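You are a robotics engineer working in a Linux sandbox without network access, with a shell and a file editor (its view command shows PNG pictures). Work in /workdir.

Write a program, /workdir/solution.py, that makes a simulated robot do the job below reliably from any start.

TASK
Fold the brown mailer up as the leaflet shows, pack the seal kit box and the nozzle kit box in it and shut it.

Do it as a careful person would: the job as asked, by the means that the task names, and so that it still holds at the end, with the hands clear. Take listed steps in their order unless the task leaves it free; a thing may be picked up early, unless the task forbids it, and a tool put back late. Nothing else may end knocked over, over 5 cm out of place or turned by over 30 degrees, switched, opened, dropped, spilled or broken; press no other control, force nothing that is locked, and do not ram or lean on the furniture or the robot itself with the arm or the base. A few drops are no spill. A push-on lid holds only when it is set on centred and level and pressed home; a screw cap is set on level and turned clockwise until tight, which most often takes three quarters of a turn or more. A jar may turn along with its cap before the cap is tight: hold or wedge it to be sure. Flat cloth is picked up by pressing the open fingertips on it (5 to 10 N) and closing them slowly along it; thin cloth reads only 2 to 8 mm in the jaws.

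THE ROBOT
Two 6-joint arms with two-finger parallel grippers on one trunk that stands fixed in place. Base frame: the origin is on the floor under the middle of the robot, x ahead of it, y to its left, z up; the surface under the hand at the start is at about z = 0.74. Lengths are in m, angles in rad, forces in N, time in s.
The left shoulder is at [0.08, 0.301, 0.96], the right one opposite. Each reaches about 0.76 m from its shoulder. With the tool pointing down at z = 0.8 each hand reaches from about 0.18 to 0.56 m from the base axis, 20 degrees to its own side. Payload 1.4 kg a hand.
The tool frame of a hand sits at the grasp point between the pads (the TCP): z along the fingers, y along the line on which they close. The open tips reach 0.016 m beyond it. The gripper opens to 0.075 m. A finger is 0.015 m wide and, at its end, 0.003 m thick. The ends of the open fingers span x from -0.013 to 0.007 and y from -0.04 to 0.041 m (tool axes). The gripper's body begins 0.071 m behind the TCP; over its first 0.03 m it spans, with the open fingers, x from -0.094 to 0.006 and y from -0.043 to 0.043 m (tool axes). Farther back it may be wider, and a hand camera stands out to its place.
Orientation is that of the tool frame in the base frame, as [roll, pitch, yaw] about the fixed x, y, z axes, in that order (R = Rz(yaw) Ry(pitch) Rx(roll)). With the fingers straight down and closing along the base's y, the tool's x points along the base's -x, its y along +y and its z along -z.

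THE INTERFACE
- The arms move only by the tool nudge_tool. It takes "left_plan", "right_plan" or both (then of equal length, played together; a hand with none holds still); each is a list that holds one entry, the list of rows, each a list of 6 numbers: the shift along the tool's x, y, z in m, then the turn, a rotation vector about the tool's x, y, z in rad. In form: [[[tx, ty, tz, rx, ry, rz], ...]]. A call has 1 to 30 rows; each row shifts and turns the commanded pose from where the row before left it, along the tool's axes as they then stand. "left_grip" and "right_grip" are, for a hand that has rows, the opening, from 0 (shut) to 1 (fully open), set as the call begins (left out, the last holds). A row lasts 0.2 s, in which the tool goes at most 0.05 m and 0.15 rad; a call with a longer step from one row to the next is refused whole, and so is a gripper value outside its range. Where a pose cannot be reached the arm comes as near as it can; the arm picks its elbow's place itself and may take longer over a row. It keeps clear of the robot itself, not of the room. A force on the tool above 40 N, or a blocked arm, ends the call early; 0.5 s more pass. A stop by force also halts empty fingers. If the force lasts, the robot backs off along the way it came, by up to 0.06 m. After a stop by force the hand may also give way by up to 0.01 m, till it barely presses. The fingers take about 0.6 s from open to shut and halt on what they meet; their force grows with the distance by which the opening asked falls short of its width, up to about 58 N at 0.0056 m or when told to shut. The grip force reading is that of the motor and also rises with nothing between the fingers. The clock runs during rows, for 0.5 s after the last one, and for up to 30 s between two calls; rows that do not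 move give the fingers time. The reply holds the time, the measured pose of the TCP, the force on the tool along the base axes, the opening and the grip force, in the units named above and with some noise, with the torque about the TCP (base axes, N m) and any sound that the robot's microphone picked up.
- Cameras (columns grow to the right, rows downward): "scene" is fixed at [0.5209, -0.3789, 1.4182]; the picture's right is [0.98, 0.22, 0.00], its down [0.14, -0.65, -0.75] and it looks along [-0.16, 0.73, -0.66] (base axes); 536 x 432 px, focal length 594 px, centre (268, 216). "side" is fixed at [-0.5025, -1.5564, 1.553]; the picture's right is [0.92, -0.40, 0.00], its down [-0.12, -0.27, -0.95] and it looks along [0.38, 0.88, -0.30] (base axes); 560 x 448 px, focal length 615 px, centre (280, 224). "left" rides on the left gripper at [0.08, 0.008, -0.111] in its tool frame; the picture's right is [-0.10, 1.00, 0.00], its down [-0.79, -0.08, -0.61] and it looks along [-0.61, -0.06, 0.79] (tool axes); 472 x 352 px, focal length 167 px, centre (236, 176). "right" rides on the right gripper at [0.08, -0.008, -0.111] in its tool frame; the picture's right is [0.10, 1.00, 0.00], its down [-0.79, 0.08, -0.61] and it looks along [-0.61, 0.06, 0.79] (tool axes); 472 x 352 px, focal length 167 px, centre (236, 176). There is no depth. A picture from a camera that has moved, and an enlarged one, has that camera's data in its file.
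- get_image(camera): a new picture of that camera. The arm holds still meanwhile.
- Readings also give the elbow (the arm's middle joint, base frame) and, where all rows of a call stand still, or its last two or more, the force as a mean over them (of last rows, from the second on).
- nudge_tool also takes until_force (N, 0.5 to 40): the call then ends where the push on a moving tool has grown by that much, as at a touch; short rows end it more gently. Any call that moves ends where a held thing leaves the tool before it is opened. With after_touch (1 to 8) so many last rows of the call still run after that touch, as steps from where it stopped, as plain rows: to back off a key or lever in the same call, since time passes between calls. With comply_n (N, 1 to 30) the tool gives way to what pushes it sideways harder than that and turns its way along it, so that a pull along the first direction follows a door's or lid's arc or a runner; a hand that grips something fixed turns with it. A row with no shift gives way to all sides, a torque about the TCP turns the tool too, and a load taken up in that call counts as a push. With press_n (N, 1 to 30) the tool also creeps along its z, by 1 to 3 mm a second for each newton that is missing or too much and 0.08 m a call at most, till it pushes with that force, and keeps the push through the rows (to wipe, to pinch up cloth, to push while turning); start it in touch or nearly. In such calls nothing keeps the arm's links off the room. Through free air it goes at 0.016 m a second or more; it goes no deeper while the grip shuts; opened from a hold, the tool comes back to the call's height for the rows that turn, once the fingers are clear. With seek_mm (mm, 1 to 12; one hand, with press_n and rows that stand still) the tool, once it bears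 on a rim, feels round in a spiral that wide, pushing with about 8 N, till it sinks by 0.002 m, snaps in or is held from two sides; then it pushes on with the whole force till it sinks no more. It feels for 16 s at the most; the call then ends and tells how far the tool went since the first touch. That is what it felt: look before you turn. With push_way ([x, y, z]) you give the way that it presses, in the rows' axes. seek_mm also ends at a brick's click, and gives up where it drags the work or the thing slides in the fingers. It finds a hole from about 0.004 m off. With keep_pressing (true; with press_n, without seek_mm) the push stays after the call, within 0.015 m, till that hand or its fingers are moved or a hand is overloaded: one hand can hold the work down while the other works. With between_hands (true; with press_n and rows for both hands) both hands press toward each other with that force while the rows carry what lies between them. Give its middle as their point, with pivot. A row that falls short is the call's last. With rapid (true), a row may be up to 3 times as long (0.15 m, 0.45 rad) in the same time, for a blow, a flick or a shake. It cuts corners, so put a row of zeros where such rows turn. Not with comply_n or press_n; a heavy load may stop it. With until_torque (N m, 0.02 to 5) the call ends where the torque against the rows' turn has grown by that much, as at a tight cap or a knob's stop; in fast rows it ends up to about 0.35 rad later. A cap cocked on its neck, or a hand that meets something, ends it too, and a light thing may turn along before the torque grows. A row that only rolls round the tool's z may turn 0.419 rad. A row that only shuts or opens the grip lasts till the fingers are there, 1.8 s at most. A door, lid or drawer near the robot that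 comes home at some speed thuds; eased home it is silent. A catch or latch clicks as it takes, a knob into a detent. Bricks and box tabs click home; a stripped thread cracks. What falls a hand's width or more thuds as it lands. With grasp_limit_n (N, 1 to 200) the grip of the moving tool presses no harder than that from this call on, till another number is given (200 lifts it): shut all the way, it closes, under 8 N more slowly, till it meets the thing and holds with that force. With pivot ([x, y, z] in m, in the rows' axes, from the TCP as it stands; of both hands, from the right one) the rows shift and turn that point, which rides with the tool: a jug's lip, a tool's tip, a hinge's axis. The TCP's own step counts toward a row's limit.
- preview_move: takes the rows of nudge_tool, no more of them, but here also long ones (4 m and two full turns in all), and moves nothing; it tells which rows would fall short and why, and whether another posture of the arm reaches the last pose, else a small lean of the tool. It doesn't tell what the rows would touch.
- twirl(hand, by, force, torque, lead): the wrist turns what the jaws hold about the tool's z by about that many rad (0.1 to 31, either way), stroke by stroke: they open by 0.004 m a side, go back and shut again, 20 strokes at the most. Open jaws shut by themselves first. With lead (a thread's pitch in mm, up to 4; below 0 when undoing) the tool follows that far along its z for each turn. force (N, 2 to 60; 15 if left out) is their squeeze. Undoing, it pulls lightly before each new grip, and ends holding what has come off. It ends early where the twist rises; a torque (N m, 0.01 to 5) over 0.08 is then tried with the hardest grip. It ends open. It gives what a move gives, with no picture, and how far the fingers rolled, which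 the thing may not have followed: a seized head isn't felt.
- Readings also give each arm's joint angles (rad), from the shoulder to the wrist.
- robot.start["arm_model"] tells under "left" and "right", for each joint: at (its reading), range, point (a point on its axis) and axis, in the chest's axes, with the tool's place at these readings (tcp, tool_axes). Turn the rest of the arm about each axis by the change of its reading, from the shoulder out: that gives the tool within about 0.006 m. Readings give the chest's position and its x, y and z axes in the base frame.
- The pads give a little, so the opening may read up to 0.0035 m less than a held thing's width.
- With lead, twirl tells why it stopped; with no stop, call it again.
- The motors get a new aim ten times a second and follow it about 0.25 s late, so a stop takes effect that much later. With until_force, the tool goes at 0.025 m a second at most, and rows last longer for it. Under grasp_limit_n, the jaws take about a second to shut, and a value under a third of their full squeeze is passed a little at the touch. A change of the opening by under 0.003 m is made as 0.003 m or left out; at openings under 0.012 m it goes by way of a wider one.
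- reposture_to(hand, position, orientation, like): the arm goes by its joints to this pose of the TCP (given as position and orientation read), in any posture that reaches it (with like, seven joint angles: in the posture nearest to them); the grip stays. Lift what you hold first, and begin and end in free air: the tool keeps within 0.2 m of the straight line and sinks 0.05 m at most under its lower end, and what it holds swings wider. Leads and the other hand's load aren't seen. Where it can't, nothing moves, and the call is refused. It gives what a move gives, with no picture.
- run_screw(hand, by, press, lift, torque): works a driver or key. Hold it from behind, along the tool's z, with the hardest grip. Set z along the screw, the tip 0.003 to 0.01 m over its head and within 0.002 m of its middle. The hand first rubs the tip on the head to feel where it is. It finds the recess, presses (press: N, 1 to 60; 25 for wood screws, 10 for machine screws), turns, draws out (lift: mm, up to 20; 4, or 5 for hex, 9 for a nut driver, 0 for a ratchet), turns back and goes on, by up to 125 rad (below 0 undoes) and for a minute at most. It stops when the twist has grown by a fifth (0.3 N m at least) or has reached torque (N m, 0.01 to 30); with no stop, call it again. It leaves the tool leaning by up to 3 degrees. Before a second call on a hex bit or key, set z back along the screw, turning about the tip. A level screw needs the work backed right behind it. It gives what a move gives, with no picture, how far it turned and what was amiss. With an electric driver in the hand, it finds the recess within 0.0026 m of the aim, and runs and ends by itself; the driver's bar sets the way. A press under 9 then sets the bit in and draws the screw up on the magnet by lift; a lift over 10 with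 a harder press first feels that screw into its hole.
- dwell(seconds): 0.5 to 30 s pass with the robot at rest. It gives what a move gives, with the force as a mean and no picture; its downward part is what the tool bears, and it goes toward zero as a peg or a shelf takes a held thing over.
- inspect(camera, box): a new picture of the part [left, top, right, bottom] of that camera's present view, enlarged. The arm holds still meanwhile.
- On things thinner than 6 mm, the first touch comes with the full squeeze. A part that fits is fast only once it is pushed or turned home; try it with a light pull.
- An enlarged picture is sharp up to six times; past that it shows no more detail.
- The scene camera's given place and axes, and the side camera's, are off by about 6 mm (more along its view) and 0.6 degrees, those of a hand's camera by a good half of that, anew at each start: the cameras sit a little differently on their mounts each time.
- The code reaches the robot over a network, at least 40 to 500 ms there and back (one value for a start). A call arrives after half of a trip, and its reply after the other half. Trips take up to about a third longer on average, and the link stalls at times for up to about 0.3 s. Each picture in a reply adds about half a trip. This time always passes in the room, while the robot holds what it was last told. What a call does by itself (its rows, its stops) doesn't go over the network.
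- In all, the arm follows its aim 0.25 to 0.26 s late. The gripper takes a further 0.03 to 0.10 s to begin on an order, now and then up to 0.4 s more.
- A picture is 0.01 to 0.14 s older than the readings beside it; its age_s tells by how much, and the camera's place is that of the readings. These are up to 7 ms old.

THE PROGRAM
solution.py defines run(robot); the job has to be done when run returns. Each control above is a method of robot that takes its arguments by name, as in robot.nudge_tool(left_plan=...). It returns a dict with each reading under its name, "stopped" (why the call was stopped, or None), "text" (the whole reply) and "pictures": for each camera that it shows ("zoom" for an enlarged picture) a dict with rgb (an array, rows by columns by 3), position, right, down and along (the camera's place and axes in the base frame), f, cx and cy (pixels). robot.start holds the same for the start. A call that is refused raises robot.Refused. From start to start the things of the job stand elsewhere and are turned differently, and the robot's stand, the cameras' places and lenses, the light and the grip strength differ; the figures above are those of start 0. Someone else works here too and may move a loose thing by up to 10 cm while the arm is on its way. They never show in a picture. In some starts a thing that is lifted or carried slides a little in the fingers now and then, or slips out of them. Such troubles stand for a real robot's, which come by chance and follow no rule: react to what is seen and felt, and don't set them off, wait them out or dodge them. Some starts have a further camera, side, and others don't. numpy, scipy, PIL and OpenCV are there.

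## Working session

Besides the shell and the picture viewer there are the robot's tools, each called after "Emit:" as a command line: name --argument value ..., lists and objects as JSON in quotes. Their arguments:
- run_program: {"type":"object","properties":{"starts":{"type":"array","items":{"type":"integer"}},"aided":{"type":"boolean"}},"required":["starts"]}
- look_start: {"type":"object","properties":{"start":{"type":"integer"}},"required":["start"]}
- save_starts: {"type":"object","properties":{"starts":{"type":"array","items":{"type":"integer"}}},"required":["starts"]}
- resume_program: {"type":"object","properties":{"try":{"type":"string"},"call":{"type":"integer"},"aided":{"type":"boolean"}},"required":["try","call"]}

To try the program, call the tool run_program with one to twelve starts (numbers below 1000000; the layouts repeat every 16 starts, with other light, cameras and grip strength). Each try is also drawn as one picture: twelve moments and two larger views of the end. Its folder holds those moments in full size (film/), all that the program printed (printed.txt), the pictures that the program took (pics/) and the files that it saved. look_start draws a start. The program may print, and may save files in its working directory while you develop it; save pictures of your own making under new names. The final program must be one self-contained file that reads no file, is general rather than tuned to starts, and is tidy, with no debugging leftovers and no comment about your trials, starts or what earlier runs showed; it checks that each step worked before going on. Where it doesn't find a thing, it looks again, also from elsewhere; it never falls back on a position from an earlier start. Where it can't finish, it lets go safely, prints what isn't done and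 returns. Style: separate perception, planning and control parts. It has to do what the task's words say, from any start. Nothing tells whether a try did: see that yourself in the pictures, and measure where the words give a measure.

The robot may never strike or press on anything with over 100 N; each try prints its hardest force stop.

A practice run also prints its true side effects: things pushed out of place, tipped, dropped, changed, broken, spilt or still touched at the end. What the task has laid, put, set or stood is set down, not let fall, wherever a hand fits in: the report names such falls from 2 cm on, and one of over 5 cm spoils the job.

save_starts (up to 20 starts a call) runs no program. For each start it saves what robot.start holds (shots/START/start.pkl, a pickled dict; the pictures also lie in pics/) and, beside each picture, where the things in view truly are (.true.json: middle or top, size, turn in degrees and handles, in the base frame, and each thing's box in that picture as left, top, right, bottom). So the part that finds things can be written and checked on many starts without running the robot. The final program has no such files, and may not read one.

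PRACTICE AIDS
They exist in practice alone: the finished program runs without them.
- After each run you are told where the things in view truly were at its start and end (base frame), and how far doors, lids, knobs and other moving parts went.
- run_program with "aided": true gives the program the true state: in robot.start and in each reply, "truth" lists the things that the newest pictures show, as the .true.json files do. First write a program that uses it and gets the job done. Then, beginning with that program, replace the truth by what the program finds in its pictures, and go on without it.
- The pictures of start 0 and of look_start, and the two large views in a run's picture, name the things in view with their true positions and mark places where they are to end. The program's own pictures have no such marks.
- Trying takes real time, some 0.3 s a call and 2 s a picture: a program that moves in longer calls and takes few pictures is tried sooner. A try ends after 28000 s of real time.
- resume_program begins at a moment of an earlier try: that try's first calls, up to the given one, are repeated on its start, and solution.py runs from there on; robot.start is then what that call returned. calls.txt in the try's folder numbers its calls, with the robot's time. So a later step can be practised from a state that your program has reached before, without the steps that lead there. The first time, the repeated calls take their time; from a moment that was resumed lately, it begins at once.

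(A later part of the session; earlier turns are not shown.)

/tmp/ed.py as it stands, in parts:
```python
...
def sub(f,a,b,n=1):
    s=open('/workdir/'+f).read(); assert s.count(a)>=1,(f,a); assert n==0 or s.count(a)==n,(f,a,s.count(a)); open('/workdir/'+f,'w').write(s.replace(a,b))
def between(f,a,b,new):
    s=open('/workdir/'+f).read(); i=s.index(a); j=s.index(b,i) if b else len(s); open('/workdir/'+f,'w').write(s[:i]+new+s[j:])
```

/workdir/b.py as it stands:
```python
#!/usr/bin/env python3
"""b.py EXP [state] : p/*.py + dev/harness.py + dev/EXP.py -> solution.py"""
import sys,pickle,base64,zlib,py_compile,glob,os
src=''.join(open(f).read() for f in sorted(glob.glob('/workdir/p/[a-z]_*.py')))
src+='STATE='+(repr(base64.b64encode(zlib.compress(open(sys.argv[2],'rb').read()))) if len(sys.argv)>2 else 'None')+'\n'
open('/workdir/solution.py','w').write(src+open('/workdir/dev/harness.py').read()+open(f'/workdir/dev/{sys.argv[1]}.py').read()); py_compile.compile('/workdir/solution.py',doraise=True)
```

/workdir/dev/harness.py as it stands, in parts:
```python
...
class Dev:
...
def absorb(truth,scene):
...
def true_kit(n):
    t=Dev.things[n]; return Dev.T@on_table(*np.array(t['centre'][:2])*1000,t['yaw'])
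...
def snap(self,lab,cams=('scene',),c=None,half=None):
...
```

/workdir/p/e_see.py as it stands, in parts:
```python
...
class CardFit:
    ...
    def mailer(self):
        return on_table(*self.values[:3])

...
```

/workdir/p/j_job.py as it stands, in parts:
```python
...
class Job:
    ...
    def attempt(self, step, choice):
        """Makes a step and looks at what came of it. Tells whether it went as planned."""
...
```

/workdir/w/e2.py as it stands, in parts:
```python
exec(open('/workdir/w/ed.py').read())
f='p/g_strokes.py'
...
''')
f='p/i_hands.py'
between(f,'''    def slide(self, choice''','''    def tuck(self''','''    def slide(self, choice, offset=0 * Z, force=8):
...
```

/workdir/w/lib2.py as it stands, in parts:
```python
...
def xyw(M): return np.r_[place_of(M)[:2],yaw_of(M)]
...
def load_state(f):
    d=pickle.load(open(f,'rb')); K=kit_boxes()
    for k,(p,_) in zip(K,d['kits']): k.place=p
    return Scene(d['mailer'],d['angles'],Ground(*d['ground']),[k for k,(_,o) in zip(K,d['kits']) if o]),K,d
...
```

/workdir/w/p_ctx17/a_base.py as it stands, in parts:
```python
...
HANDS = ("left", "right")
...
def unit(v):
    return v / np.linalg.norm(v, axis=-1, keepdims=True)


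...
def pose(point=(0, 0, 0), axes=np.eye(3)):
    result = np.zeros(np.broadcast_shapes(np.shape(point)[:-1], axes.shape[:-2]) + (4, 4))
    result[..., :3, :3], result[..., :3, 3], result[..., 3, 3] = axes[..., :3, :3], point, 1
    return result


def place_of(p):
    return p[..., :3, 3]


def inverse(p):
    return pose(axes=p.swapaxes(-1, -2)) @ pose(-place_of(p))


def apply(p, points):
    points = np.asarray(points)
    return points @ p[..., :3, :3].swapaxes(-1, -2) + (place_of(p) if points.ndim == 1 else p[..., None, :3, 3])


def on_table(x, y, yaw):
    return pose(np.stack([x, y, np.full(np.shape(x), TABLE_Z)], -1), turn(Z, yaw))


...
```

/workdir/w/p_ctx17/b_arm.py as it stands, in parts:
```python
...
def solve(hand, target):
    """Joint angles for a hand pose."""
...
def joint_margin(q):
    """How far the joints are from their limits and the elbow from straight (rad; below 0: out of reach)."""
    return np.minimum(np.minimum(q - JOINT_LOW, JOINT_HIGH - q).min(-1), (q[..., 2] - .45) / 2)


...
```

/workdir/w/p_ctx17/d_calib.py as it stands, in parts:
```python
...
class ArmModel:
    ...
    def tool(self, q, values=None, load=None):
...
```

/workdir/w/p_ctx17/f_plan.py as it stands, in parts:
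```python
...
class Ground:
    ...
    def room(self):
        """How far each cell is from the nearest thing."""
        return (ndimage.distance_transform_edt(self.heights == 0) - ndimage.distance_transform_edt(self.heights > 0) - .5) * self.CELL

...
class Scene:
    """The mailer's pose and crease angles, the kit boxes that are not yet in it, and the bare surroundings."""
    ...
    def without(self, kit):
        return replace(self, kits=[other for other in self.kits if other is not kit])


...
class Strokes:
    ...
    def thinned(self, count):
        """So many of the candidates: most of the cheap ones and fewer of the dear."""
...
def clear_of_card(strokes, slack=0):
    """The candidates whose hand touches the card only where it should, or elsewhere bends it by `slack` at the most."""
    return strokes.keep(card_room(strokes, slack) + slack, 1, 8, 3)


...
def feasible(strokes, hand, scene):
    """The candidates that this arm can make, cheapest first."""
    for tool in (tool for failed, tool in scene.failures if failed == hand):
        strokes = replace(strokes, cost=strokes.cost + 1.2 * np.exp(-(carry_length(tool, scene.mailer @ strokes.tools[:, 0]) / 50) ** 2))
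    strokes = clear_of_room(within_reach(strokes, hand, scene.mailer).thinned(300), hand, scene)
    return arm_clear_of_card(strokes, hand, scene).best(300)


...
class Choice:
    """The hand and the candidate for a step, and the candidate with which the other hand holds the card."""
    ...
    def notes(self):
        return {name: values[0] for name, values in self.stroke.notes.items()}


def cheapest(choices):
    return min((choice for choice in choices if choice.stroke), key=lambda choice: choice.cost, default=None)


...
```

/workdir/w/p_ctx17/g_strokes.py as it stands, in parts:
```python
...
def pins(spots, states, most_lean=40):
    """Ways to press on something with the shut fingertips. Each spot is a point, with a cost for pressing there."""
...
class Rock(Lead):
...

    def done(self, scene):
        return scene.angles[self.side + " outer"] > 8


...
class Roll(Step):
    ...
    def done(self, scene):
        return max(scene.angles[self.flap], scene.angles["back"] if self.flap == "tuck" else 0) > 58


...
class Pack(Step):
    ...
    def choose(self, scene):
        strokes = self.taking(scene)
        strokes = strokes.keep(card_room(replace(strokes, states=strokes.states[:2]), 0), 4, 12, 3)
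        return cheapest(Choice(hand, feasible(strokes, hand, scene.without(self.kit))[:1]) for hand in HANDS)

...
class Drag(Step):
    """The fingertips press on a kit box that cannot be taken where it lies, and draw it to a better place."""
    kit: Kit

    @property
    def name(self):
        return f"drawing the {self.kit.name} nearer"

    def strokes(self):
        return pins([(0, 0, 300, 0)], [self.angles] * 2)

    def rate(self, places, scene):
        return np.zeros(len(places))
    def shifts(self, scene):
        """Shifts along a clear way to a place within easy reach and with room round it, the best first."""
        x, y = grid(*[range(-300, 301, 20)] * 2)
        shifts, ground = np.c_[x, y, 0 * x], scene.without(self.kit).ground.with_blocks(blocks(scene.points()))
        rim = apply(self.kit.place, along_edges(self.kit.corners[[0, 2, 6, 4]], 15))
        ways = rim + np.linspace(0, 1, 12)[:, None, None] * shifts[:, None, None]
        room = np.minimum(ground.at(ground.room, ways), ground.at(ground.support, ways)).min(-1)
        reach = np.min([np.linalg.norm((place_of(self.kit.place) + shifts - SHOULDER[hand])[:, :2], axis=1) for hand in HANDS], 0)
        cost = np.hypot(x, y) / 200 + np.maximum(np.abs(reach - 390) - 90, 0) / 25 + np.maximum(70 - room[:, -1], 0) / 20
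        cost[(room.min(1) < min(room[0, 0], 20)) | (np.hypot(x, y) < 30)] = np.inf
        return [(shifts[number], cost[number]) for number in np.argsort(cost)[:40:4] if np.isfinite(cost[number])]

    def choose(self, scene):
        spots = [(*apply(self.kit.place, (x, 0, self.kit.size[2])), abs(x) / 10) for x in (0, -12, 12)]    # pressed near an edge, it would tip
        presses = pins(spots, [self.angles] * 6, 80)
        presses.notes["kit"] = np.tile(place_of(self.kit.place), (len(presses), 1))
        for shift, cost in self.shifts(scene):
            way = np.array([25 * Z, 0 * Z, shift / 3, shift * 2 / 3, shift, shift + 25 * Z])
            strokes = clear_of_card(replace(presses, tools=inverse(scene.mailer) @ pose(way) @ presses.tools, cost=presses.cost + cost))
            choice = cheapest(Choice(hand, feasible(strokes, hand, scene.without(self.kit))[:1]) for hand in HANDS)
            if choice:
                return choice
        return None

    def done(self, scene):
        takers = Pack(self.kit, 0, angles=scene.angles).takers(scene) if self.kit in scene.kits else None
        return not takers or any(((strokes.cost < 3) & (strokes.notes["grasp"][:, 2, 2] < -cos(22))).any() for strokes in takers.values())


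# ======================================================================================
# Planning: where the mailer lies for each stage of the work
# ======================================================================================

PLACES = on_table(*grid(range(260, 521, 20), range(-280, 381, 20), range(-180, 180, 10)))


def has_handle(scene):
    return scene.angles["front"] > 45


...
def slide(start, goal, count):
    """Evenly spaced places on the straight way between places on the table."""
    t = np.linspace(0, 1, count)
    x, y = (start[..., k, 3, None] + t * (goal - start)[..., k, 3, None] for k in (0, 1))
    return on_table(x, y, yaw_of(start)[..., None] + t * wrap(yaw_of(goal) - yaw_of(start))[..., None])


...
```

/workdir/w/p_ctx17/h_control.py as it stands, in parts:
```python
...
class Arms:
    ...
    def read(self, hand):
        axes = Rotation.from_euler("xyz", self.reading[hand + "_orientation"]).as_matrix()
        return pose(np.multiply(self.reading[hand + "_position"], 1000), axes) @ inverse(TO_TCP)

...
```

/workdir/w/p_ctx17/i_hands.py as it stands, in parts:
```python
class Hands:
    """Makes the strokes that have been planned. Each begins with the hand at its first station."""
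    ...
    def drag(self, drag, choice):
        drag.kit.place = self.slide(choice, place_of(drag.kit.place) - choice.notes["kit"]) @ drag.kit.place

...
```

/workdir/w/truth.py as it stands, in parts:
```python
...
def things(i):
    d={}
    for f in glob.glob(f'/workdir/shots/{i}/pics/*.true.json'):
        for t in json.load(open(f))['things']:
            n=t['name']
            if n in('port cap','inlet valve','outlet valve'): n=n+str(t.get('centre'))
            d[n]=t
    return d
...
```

```bash
cd /workdir; sed -n 84,130p p/b_arm.py; sed -n 1,16p p/g_strokes.py; cat > w/dg.py <<'E'
exec(open('/workdir/w/lib2.py').read())
def log(*a): pass
for s,kp,M in((67,None,None),(77,(716.4,-25.6),(519,94,-120)),(79,(691,29),(402,-257,-90)),(79,None,(402,-257,-90)),(72,(726,109),None),(75,None,None),(65,None,None),(65,(688.8,125.8),None),(70,None,None),(70,(708.6,-177.9),None)):
    sc,K,d=load_state(f'runs/091_start{s}/16.st')
    if kp: K[0].place[:2,3]=kp
    if M: sc.mailer=on_table(*M)
    c=Drag(K[0],angles=sc.angles).choose(sc)
    if not c: print(s,None); continue
    T=sc.mailer@c.stroke.tools[0]; print(s,xyw(K[0].place),c.hand,round(c.cost,1),'lean',np.degrees(np.arccos(-T[1,2,2])).round(),'up in tool',T[1,2,:3],'shift',place_of(T[4]-T[1]),'q',solve(c.hand,T[1]))
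E
python3 w/dg.py
```

```text
def finger_pieces():
    """A finger, its pad in the plane y = 0 and its back toward +y."""
    def slab(outline):
        thickness = np.interp([-z for _, z in outline], [0, 31, 82], [TIP_THICKNESS, 7.5, 21])
        return np.array([(x, y, z) for (x, z), t in zip(outline, thickness) for y in (0, t)])
    return [slab([(6.3, 0), (-6, 0), (-31, -31), (6.3, -31)]),
            slab([(6.3, -31), (-31, -31), (-63, -63), (-63, -87), (6.3, -87)]),
            slab([(-63, -63), (-94, -73), (-94, -87), (-63, -87)])]


FINGER = Solid(finger_pieces(), 20, 1, 48)
PALM = Solid([block((-94, -43, -117), (6, 43, -87)), rod((-44, 0, -116), (-44, 0, -211), 29), block((-94, -10, -146), (-73, 10, -116)),
              block((72, -21, -150), (102, 21, -120)), block((-15, -12, -146), (80, 12, -130))], 25, 2.5, 60)
WRIST = Solid([rod((8, 0, 0), (70, 0, 0), 29), block((20, -30, 0), (50, 30, 74)), rod((0, -35, 74), (0, 35, 74), 32)], 25, 4, 76)
FORE = Solid([rod((0, -40, 0), (0, 40, 0), 40), rod((30, 0, 58), (245, 0, 60), 30)], 25, 4, 76)
TRUNK_FRONT, TRUNK_TOP = 152.0, 853.0


def finger_parts(tool, opening):
    """Solids with their places."""
    shift = pose(np.multiply.outer(opening / 2, Y))
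    return [(FINGER, tool @ shift), (FINGER, tool @ np.diag([1., -1, 1, 1]) @ shift)]


def arm_parts(hand, q, opening):
    """Two fingers, the palm, the wrist and the forearm."""
    _, fore, wrist, tool = links(hand, q)
    return finger_parts(tool, opening) + [(PALM, tool), (WRIST, wrist), (FORE, fore)]


def parts_points(parts):
    return np.concatenate([apply(places, solid.points) for solid, places in parts], -2)


def arm_points(parts, told=None):
    """Points on the hand where it is; then on the hand, and on wrist and forearm, both there and where the arm is told to go."""
    def points(*some):
        return np.vstack([parts_points(part).reshape(-1, 3) for part in some])

    both = [parts, told] if told else [parts]
    return points(parts[:3]), points(*(one[:3] for one in both)), points(*(one[3:] for one in both))


def parts_distance(parts, points):
    return np.min([solid.distance(places, points) for solid, places in parts], 0)


# ======================================================================================
# Planning: holding and moving the mailer
# ======================================================================================

UPRIGHT = 95        # a wall is stood up a little past the vertical


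@lru_cache
def attitudes(most_lean=60):
    """Hand orientations all round, leaning up to so far from straight down, with their leans."""
    rows = [(lean, toward, roll) for lean in np.arange(0, most_lean + 1, 10.0)
            for toward in np.linspace(0, 360, max(1, round(28 * sin(lean))), endpoint=False) for roll in range(0, 360, 15)]
    lean, toward, roll = np.array(rows).T
    return turn(heading(toward + 90), lean) @ turn(Z, roll) @ TOOL_DOWN, lean


67 [674.    38.12  -6.  ] left 2.6 lean 50.0 up in tool [-0.76  0.06 -0.64] shift [-140.  140.    0.] q [ 0.4   1.21  0.96  0.1   1.53 -0.11]
77 [716.4 -25.6  75.5] right 2.7 lean 50.0 up in tool [-0.17 -0.75 -0.64] shift [-200. -140.    0.] q [ 0.4   1.35  0.79  0.16  1.3  -1.58]
79 [691.  29. 128.] left 3.2 lean 50.0 up in tool [ 0.06  0.76 -0.64] shift [-220.  -60.    0.] q [ 0.47  1.23  1.09 -0.05  1.59 -1.63]
79 [741.71  90.49 128.  ] left 3.8 lean 50.0 up in tool [ 0.06  0.76 -0.64] shift [-280. -120.    0.] q [ 0.33  1.35  0.84  0.08  1.48 -1.72]
72 [726.  109.   70.5] left 3.5 lean 50.0 up in tool [-0.17  0.75 -0.64] shift [-180.  100.    0.] q [ 0.25  1.25  0.98  0.1   1.2  -1.68]
75 [641.63 133.44  51.5 ] left 3.7 lean 30.0 up in tool [-0.18  0.47 -0.87] shift [-60.   0.   0.] q [ 0.27  1.07  1.11  0.53  1.27 -1.76]
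65 [717.86  73.39  23.5 ] left 4.5 lean 50.0 up in tool [-0.17  0.75 -0.64] shift [-200.  100.    0.] q [ 0.3   1.31  0.86  0.15  1.23 -1.64]
65 [688.8 125.8  23.5] left 2.1 lean 40.0 up in tool [-0.11  0.63 -0.77] shift [-160.   60.    0.] q [ 0.27  1.14  1.11  0.25  1.3  -1.73]
70 [ 733.79 -111.52  168.  ] right 4.5 lean 50.0 up in tool [-0.52 -0.56 -0.64] shift [-200. -260.    0.] q [ 0.23  1.39  0.62  0.32  1.18 -1.17]
70 [ 708.6 -177.9  168. ] right 2.8 lean 50.0 up in tool [-0.63 -0.43 -0.64] shift [-180. -200.    0.] q [ 0.18  1.15  1.1   0.03  1.37 -0.77]
```

```bash
cd /workdir; grep -n "class Strokes" -A 48 p/f_plan.py; grep -n "^def within_reach" -A 75 p/f_plan.py; grep -n "^def blocks" -A 8 p/f_plan.py; sed -n '/^def find_place/,$p' p/g_strokes.py
```

```text
210:class Strokes:
211-    """Candidates for one stroke of a hand, in the mailer's frame. Axis 0 counts candidates, axis 1 stations.
212-
213-    `states` are the crease angles at each station. The fingertips may touch the panels in `touched`,
214-    and the whole fingers those in `held`. `press` is the most that the hand pushes down.
215-    """
216-    tools: np.ndarray
217-    openings: np.ndarray
218-    states: list
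219-    cost: np.ndarray
220-    touched: tuple = ()
221-    held: tuple = ()
222-    notes: dict = field(default_factory=dict)
223-    press: float = 0
224-
225-    def __post_init__(self):
226-        self.openings = np.broadcast_to(self.openings, self.tools.shape[:2]).astype(float)
227-        self.cost = np.broadcast_to(self.cost, len(self.tools)).astype(float)
228-
229-    def __len__(self):
230-        return len(self.tools)
231-
232-    def __getitem__(self, which):
233-        return replace(self, tools=self.tools[which], openings=self.openings[which], cost=self.cost[which],
234-                       notes={name: values[which] for name, values in self.notes.items()})
235-
236-    def keep(self, room, least, enough, weight):
237-        """Drops the candidates with too little room and charges the others for what they lack."""
238-        return replace(self, cost=self.cost + weight * (1 - np.minimum(room / enough, 1)) ** 2)[room >= least]
239-
240-    def __add__(self, other):
241-        def both(a, b):
242-            return np.concatenate([a, b])
243-        return replace(self, tools=both(self.tools, other.tools), openings=both(self.openings, other.openings),
244-                       cost=both(self.cost, other.cost), notes={name: both(self.notes[name], other.notes[name]) for name in self.notes})
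245-
246-    def best(self, count):
247-        return self[np.argsort(self.cost)[:count]]
248-
249-    def thinned(self, count):
250-        """So many of the candidates: most of the cheap ones and fewer of the dear."""
251-        if len(self) <= count:
252-            return self
253-        shuffled = np.random.default_rng(0).permutation(len(self))
254-        share = np.linspace(0, 1, count) ** 2
255-        return self[shuffled[np.argsort(self.cost[shuffled], kind="stable")][np.arange(count) + (share * (len(self) - count)).astype(int)]]
256-
257-
258-def card_room(strokes, slack):
291:def within_reach(strokes, hand, mailer):
292-    margin = joint_margin(solve(hand, mailer @ strokes.tools)).min(1)
293-    return strokes.keep(margin, .08, .3, 1.5)
294-
295-
296-def pressing_parts(hand, q, opening, press):
297-    """The arm as it is told to go, so as to push down with this force."""
298-    return arm_parts(hand, command_for(hand, q, -press * Z), opening)
299-
300-
301-def clear_of_room(strokes, hand, scene):
302-    q = solve(hand, scene.mailer @ strokes.tools)
303-    room = room_clearance(arm_parts(hand, q, strokes.openings), scene.ground)
304-    if strokes.press:
305-        room = np.minimum(room, above_trunk(parts_points(pressing_parts(hand, q, strokes.openings, strokes.press))) + 6)
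306-    return strokes.keep(room.min(1), 0, 15, 1.5)
307-
308-
309-def arm_clear_of_card(strokes, hand, scene):
310-    room = np.full(len(strokes), np.inf)
311-    for station, state in enumerate(strokes.states):
312-        parts = arm_parts(hand, solve(hand, scene.mailer @ strokes.tools[:, station]), 0.0)
313-        room = np.minimum(room, parts_distance(parts[3:], apply(scene.mailer, card_points(state)[::7])))
314-    return strokes.keep(room, 8, 20, 1)
315-
316-
317-def feasible(strokes, hand, scene):
318-    """The candidates that this arm can make, cheapest first."""
319-    for tool in (tool for failed, tool in scene.failures if failed == hand):
320-        strokes = replace(strokes, cost=strokes.cost + 1.2 * np.exp(-(carry_length(tool, scene.mailer @ strokes.tools[:, 0]) / 50) ** 2))
321-    strokes = clear_of_room(within_reach(strokes, hand, scene.mailer).thinned(300), hand, scene)
322-    return arm_clear_of_card(strokes, hand, scene).best(300)
323-
324-
325-def rough_cost(strokes, hand, places, ground):
326-    """A quick guess at what the cheapest candidate costs with the mailer at each of these places."""
327-    strokes, costs = strokes.thinned(70), []
328-    stations = np.unique(np.linspace(0, len(strokes.states) - 1, 5).round().astype(int))
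329-    marks = vec((-94, -43, -87), (-94, 43, -87), (102, 0, -120), (-44, 0, -211), (-75, 0, -260))
330-    for some in np.array_split(places, len(places) // 200 + 1):
331-        tools = some[:, None, None] @ strokes.tools[:, stations]
332-        margin, points = joint_margin(solve(hand, tools)).min(-1), apply(tools, marks)
333-        room = np.minimum(ground.clearance(points), above_trunk(points)).min(-1)
334-        cost = strokes.cost + 1.5 * (1 - np.minimum(margin / .3, 1)) ** 2
335-        costs.append(np.where((margin > .1) & (room > 5), cost, np.inf).min(1, initial=np.inf))
336-    return np.concatenate(costs)
337-
338-
339-def swept_points(strokes, hand, mailer, until=None):
340-    """Points on the arm through the stations of the first candidate."""
341-    q, openings = solve(hand, mailer @ strokes.tools[0, :until]), strokes.openings[0, :until]
342-    return arm_points(arm_parts(hand, q, openings), strokes.press and pressing_parts(hand, q[-1], openings[-1], strokes.press))
343-
344-
345-def clear_of_arm(strokes, hand, mailer, other_arm):
346-    q, openings = solve(hand, mailer @ strokes.tools[:, 0]), strokes.openings[:, 0]
347-    gap = np.minimum(arm_gap(arm_parts(hand, q, openings), other_arm), arm_gap(pressing_parts(hand, q, openings, strokes.press), other_arm, False))
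348-    return strokes.keep(gap, 0, 20, 1.5)
349-
350-
351-@dataclass
352-class Choice:
353-    """The hand and the candidate for a step, and the candidate with which the other hand holds the card."""
354-    hand: str
355-    stroke: Strokes
356-    hold: Strokes = None
357-
358-    @property
359-    def cost(self):
360-        return self.stroke.cost[0] + (self.hold.cost[0] if self.hold else 0)
361-
362-    @property
363-    def notes(self):
364-        return {name: values[0] for name, values in self.stroke.notes.items()}
365-
366-
60:def blocks(*things):
61-    """Things, each given by points on it, as a key for the map that has them on it."""
62-    return tuple(tuple(map(tuple, points[ConvexHull(points).vertices].round())) for points in things)
63-
64-
65-@dataclass
66-class Scene:
67-    """The mailer's pose and crease angles, the kit boxes that are not yet in it, and the bare surroundings."""
68-    mailer: np.ndarray
def find_place(steps, scene, stay=True):
    """The best place within the mailer's reach at which all of these planned steps can be made, if there is one."""
    places = np.concatenate([scene.mailer[None], open_places(scene)])
    states = [state for step in steps for state in step.options[0].states[1::2]]
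    tight = np.r_[crowding(places[:1], states, scene.ground, False), crowding(places[1:], states, scene.ground)]
    base = np.where(tight < 1, 2 * tight ** 2 + 1.5 + carry_length(scene.mailer, places) / 200, np.inf)
    base[0] = min(2 * tight[0] ** 2, 2) if stay and tight[0] < 1.5 else np.inf
    rough = base.copy()
    for step in sorted(steps, key=lambda step: len(step.options[0])):
        alive = np.flatnonzero(np.isfinite(rough))
        rough[alive] += step.rate(places[alive], scene) if len(alive) else 0
    best, least, bar, order, shunned = None, np.inf, np.inf, list(steps), np.zeros(len(places))
    for count in range(60):
        number = (rough + shunned).argmin()
        if rough[number] + shunned[number] >= bar or count > 20 and best is not None:
            break
        cost, there = base[number], replace(scene, mailer=places[number])
        for step in list(order):
            choice = step.choose(there)
            cost += choice.cost if choice else np.inf
            if cost >= least:
                order.sort(key=lambda other: other is not step)
                break
        if cost < least and (number == 0 or find_slide(scene, places[number]) is not None):
            best, least, bar = places[number], cost, (cost + rough[number]) / 2
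        shunned += np.exp(-(carry_length(places[number], places) / 45) ** 2)
        shunned[number] = np.inf
    log('   places', (tight < 1).sum(), np.isfinite(rough).sum(), 'tried', count, 'rough', rough.min(), 'best', least, order[0].name)  #D
    return best
```

```bash
cd /workdir; python3 - <<'E'
exec(open('/workdir/w/ed.py').read())
between('p/g_strokes.py','''        cost[(room.min(1) < min(room[0, 0], 20))''','''    def done(self, scene):
        takers = Pack''','''        cost[(room.min(1) < min(room[0, 0], 20)) | (np.hypot(x, y) < 30)] = np.inf
        order, sector = np.argsort(cost), np.c_[np.degrees(np.arctan2(y, x)) // 20, np.hypot(x, y) > 110]
        firsts = order[np.sort(np.unique(sector[order], axis=0, return_index=True)[1])]
        return [(shifts[number], cost[number]) for number in firsts[:14] if np.isfinite(cost[number])]

    def presses(self):
        """Fingertips on the top of the box, or leaning fingers, which would slide there, over an edge. The notes hold the way out over it."""
        place, (length, width, height), states = self.kit.place, self.kit.size, [self.angles] * 6
        presses = pins([(*apply(place, (x, 0, height)), abs(x) / 10) for x in (0, -12, 12)], states, 30)
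        presses.notes["out"] = np.zeros((len(presses), 3))
        for out in (X, -X, Y, -Y):
            spots = [(*apply(place, (out / 2 + share * np.cross(Z, out) + Z) * (length, width, height)), .5 + 3 * abs(share)) for share in (-.25, 0, .25)]
            hooks = pins(spots, states, 70)
            hooks.notes["out"] = np.tile(place[:3, :3] @ out, (len(hooks), 1))
            hooks = replace(hooks, tools=hooks.tools @ pose(self.OVERHANG * Z))
            presses += hooks[(hooks.tools[:, 0, :3, 2] @ place[:3, :3] @ out > .5) & (hooks.tools[:, 0, 2, 0] < .05)]
        presses.notes["kit"] = np.tile(place_of(place), (len(presses), 1))
        return presses[np.max([joint_margin(solve(hand, presses.tools[:, 0])) for hand in HANDS], 0) > .08]

    def choose(self, scene):
        presses, best = self.presses(), None
        for shift, cost in self.shifts(scene):
            some = presses[presses.notes["out"] @ unit(shift) <= -.8 * np.linalg.norm(presses.notes["out"], axis=1)]
            some = some[some.cost + cost < (best.cost if best else np.inf)].thinned(600)
            way = np.array([25 * Z, 0 * Z, shift / 3, shift * 2 / 3, shift, shift + 25 * Z])
            strokes = clear_of_card(replace(some, tools=inverse(scene.mailer) @ pose(way) @ some.tools, cost=some.cost + cost))
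            best = cheapest([best] + [Choice(hand, feasible(strokes, hand, scene.without(self.kit))[:1]) for hand in HANDS])
        return best

''')
sub('p/g_strokes.py','''and draw it to a better place."""
    kit: Kit
''','''and draw it to a better place."""
    kit: Kit
    OVERHANG = 14
''')
sub('p/i_hands.py','''self.slide(choice, place_of(drag.kit.place) - choice.notes["kit"]) @''','''self.slide(choice, place_of(drag.kit.place) - choice.notes["kit"], 5) @''')
E
grep -n "^def cheapest" -A 5 p/f_plan.py; grep -n "^def clear_of_card" -B 22 -A 12 p/f_plan.py; sed -n '/^class Drag/,/^# ====/p' p/g_strokes.py | head -30
```

```text
367:def cheapest(choices):
368-    return min((choice for choice in choices if choice.stroke), key=lambda choice: choice.cost, default=None)
369-
370-
371-@dataclass
372-class Step:
255-        return self[shuffled[np.argsort(self.cost[shuffled], kind="stable")][np.arange(count) + (share * (len(self) - count)).astype(int)]]
256-
257-
258-def card_room(strokes, slack):
259-    """The room between each candidate's hand and the card that it should not touch; exact down to `slack` below nothing."""
260-    room = np.full(len(strokes), np.inf)
261-    for station in np.argsort(-np.abs(np.arange(len(strokes.states)) - len(strokes.states) / 2)):
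262-        alive = np.flatnonzero(room + slack >= 1)
263-        state = strokes.states[station]
264-        others = [name for name in PANELS if name not in strokes.touched + strokes.held]
265-        apart_from, touched, everything = card_points(state, others), card_points(state, strokes.touched), card_points(state)[::3]
266-        for some in np.array_split(alive, len(alive) // 200 + 1) if len(alive) else ():
267-            tools = strokes.tools[some, station]
268-            fingers = finger_parts(tools, strokes.openings[some, station])
269-            tips = cKDTree(np.vstack([place_of(places) for _, places in fingers]))
270-            near = np.vstack([apart_from[tips.query(apart_from, distance_upper_bound=125)[0] < 125],
271-                              touched[tips.query(touched)[0] > 18]])
272-            room[some] = np.min([room[some], parts_distance(fingers, near) - BOARD / 2,
273-                                 (PALM.distance(tools, everything) - BOARD / 2) * .6 - 1], 0)
274-    return room
275-
276-
277:def clear_of_card(strokes, slack=0):
278-    """The candidates whose hand touches the card only where it should, or elsewhere bends it by `slack` at the most."""
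279-    return strokes.keep(card_room(strokes, slack) + slack, 1, 8, 3)
280-
281-
282-def mostly_clear_of_card(strokes):
283-    """The candidates that are clear of the card; where there are hardly any, also those that brush it."""
284-    for slack in (0, 3, 6, 10):
285-        clear = clear_of_card(strokes, slack)
286-        if len(clear) >= 6:
287-            break
288-    return clear
289-
class Drag(Step):
    """The fingertips press on a kit box that cannot be taken where it lies, and draw it to a better place."""
    kit: Kit
    OVERHANG = 14

    @property
    def name(self):
        return f"drawing the {self.kit.name} nearer"

    def strokes(self):
        return pins([(0, 0, 300, 0)], [self.angles] * 2)

    def rate(self, places, scene):
        return np.zeros(len(places))

    def shifts(self, scene):
        """Shifts along a clear way to a place within easy reach and with room round it, the best first."""
        x, y = grid(*[range(-300, 301, 20)] * 2)
        shifts, ground = np.c_[x, y, 0 * x], scene.without(self.kit).ground.with_blocks(blocks(scene.points()))
        rim = apply(self.kit.place, along_edges(self.kit.corners[[0, 2, 6, 4]], 15))
        ways = rim + np.linspace(0, 1, 12)[:, None, None] * shifts[:, None, None]
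        room = np.minimum(ground.at(ground.room, ways), ground.at(ground.support, ways)).min(-1)
        reach = np.min([np.linalg.norm((place_of(self.kit.place) + shifts - SHOULDER[hand])[:, :2], axis=1) for hand in HANDS], 0)
        cost = np.hypot(x, y) / 200 + np.maximum(np.abs(reach - 390) - 90, 0) / 25 + np.maximum(70 - room[:, -1], 0) / 20
        cost[(room.min(1) < min(room[0, 0], 20)) | (np.hypot(x, y) < 30)] = np.inf
        order, sector = np.argsort(cost), np.c_[np.degrees(np.arctan2(y, x)) // 20, np.hypot(x, y) > 110]
        firsts = order[np.sort(np.unique(sector[order], axis=0, return_index=True)[1])]
        return [(shifts[number], cost[number]) for number in firsts[:14] if np.isfinite(cost[number])]

    def presses(self):
```

```bash
cd /workdir; python3 - <<'E'
exec(open('/workdir/w/ed.py').read())
sub('p/f_plan.py','for choice in choices if choice.stroke)','for choice in choices if choice and choice.stroke)')
sub('p/i_hands.py','choice.notes["kit"], 5) @','choice.notes["kit"], 6) @')
E
sed -i "s/'q',solve(c.hand,T\[1\]))/'out',c.notes['out'],'m',joint_margin(solve(c.hand,T[1])).round(2),round(time.time()-t,1))/; s/    c=Drag(K\[0\]/    t=time.time(); c=Drag(K[0]/; s/(70,None,None),/(70,None,None),(72,None,None),(77,None,None),(70,(788,-118),(520,-20,-140)),/" w/dg.py; python3 w/dg.py
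```

```text
67 [674.    38.12  -6.  ] left 4.6 lean 60.0 up in tool [-0.43  0.75 -0.5 ] shift [-160.  120.    0.] out [ 0.99 -0.1   0.  ] m 0.11 0.5
77 [716.4 -25.6  75.5] right 8.7 lean 60.0 up in tool [-0.   -0.87 -0.5 ] shift [-100.  -40.    0.] out [ 0.97 -0.25  0.  ] m 0.21 0.3
79 [691.  29. 128.] left 4.1 lean 50.0 up in tool [-0.28 -0.71 -0.64] shift [-220.  -60.    0.] out [0.79 0.62 0.  ] m 0.14 0.3
79 [741.71  90.49 128.  ] left 5.6 lean 60.0 up in tool [-0.43 -0.75 -0.5 ] shift [-280. -120.    0.] out [0.79 0.62 0.  ] m 0.21 0.3
72 [726.  109.   70.5] left 4.8 lean 60.0 up in tool [-0.    0.87 -0.5 ] shift [-200.   80.    0.] out [ 0.94 -0.33  0.  ] m 0.23 0.3
75 [641.63 133.44  51.5 ] left 3.7 lean 30.0 up in tool [-0.18  0.47 -0.87] shift [-60.   0.   0.] out [0. 0. 0.] m 0.3 0.3
65 [717.86  73.39  23.5 ] left 4.7 lean 60.0 up in tool [-0.22  0.84 -0.5 ] shift [-160.  140.    0.] out [ 0.4  -0.92  0.  ] m 0.22 0.3
65 [688.8 125.8  23.5] left 2.4 lean 30.0 up in tool [ 0.22 -0.45 -0.87] shift [-160.   60.    0.] out [0. 0. 0.] m 0.12 0.3
70 None
72 None
77 None
70 [ 788. -118.  168.] right 13.6 lean 70.0 up in tool [-0.19 -0.92 -0.34] shift [-60. -60.   0.] out [0.21 0.98 0.  ] m 0.1 0.3
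70 [ 708.6 -177.9  168. ] right 4.3 lean 50.0 up in tool [-0.73 -0.23 -0.64] shift [-180. -200.    0.] out [0.21 0.98 0.  ] m 0.23 0.4
```

```bash
cd /workdir; cat > dev/dr.py <<'E'
def note(self,lab):
    a=self.arms; Mi=inverse(self.scene.mailer); h=Dev.hand; c=apply(Mi,place_of(a.tool(h))+20*Z)
    snap(self,lab,('scene',),c,110); absorb(Dev.truth,Scene(self.scene.mailer,{},None)); t=Dev.things['seal kit box']
    log(f'   [{Dev.n}]',lab,'err',place_of(a.tool(h)-a.last[h].tool),'tip in box',apply(inverse(true_kit('seal kit box')),place_of(a.tool(h))),'box',xyw(true_kit('seal kit box')),t['centre'][2])
Hands.note=note
_b=blocks
def blocks(*things): return _b(*[p for p in things if np.ptp(p[:,2])>5])
_s=Drag.shifts
Drag.shifts=lambda self,scene:[(unit(s)*min(np.linalg.norm(s),70),c) for s,c in _s(self,scene)]
def main(j):
    st=Drag(j.kits[0],angles=dict(j.scene.angles))
    for k in range(2):
        c=st.choose(j.scene)
        if not c: return log('none')
        Dev.hand=c.hand; log('lean',np.degrees(np.arccos(-c.stroke.tools[0,0,2,2])),c.stroke.tools[0,0,2,:3],joint_margin(solve(c.hand,j.scene.mailer@c.stroke.tools[0,1]))); j.attempt(st,c)
E
./b.py dr
```

```text
(no output)
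```

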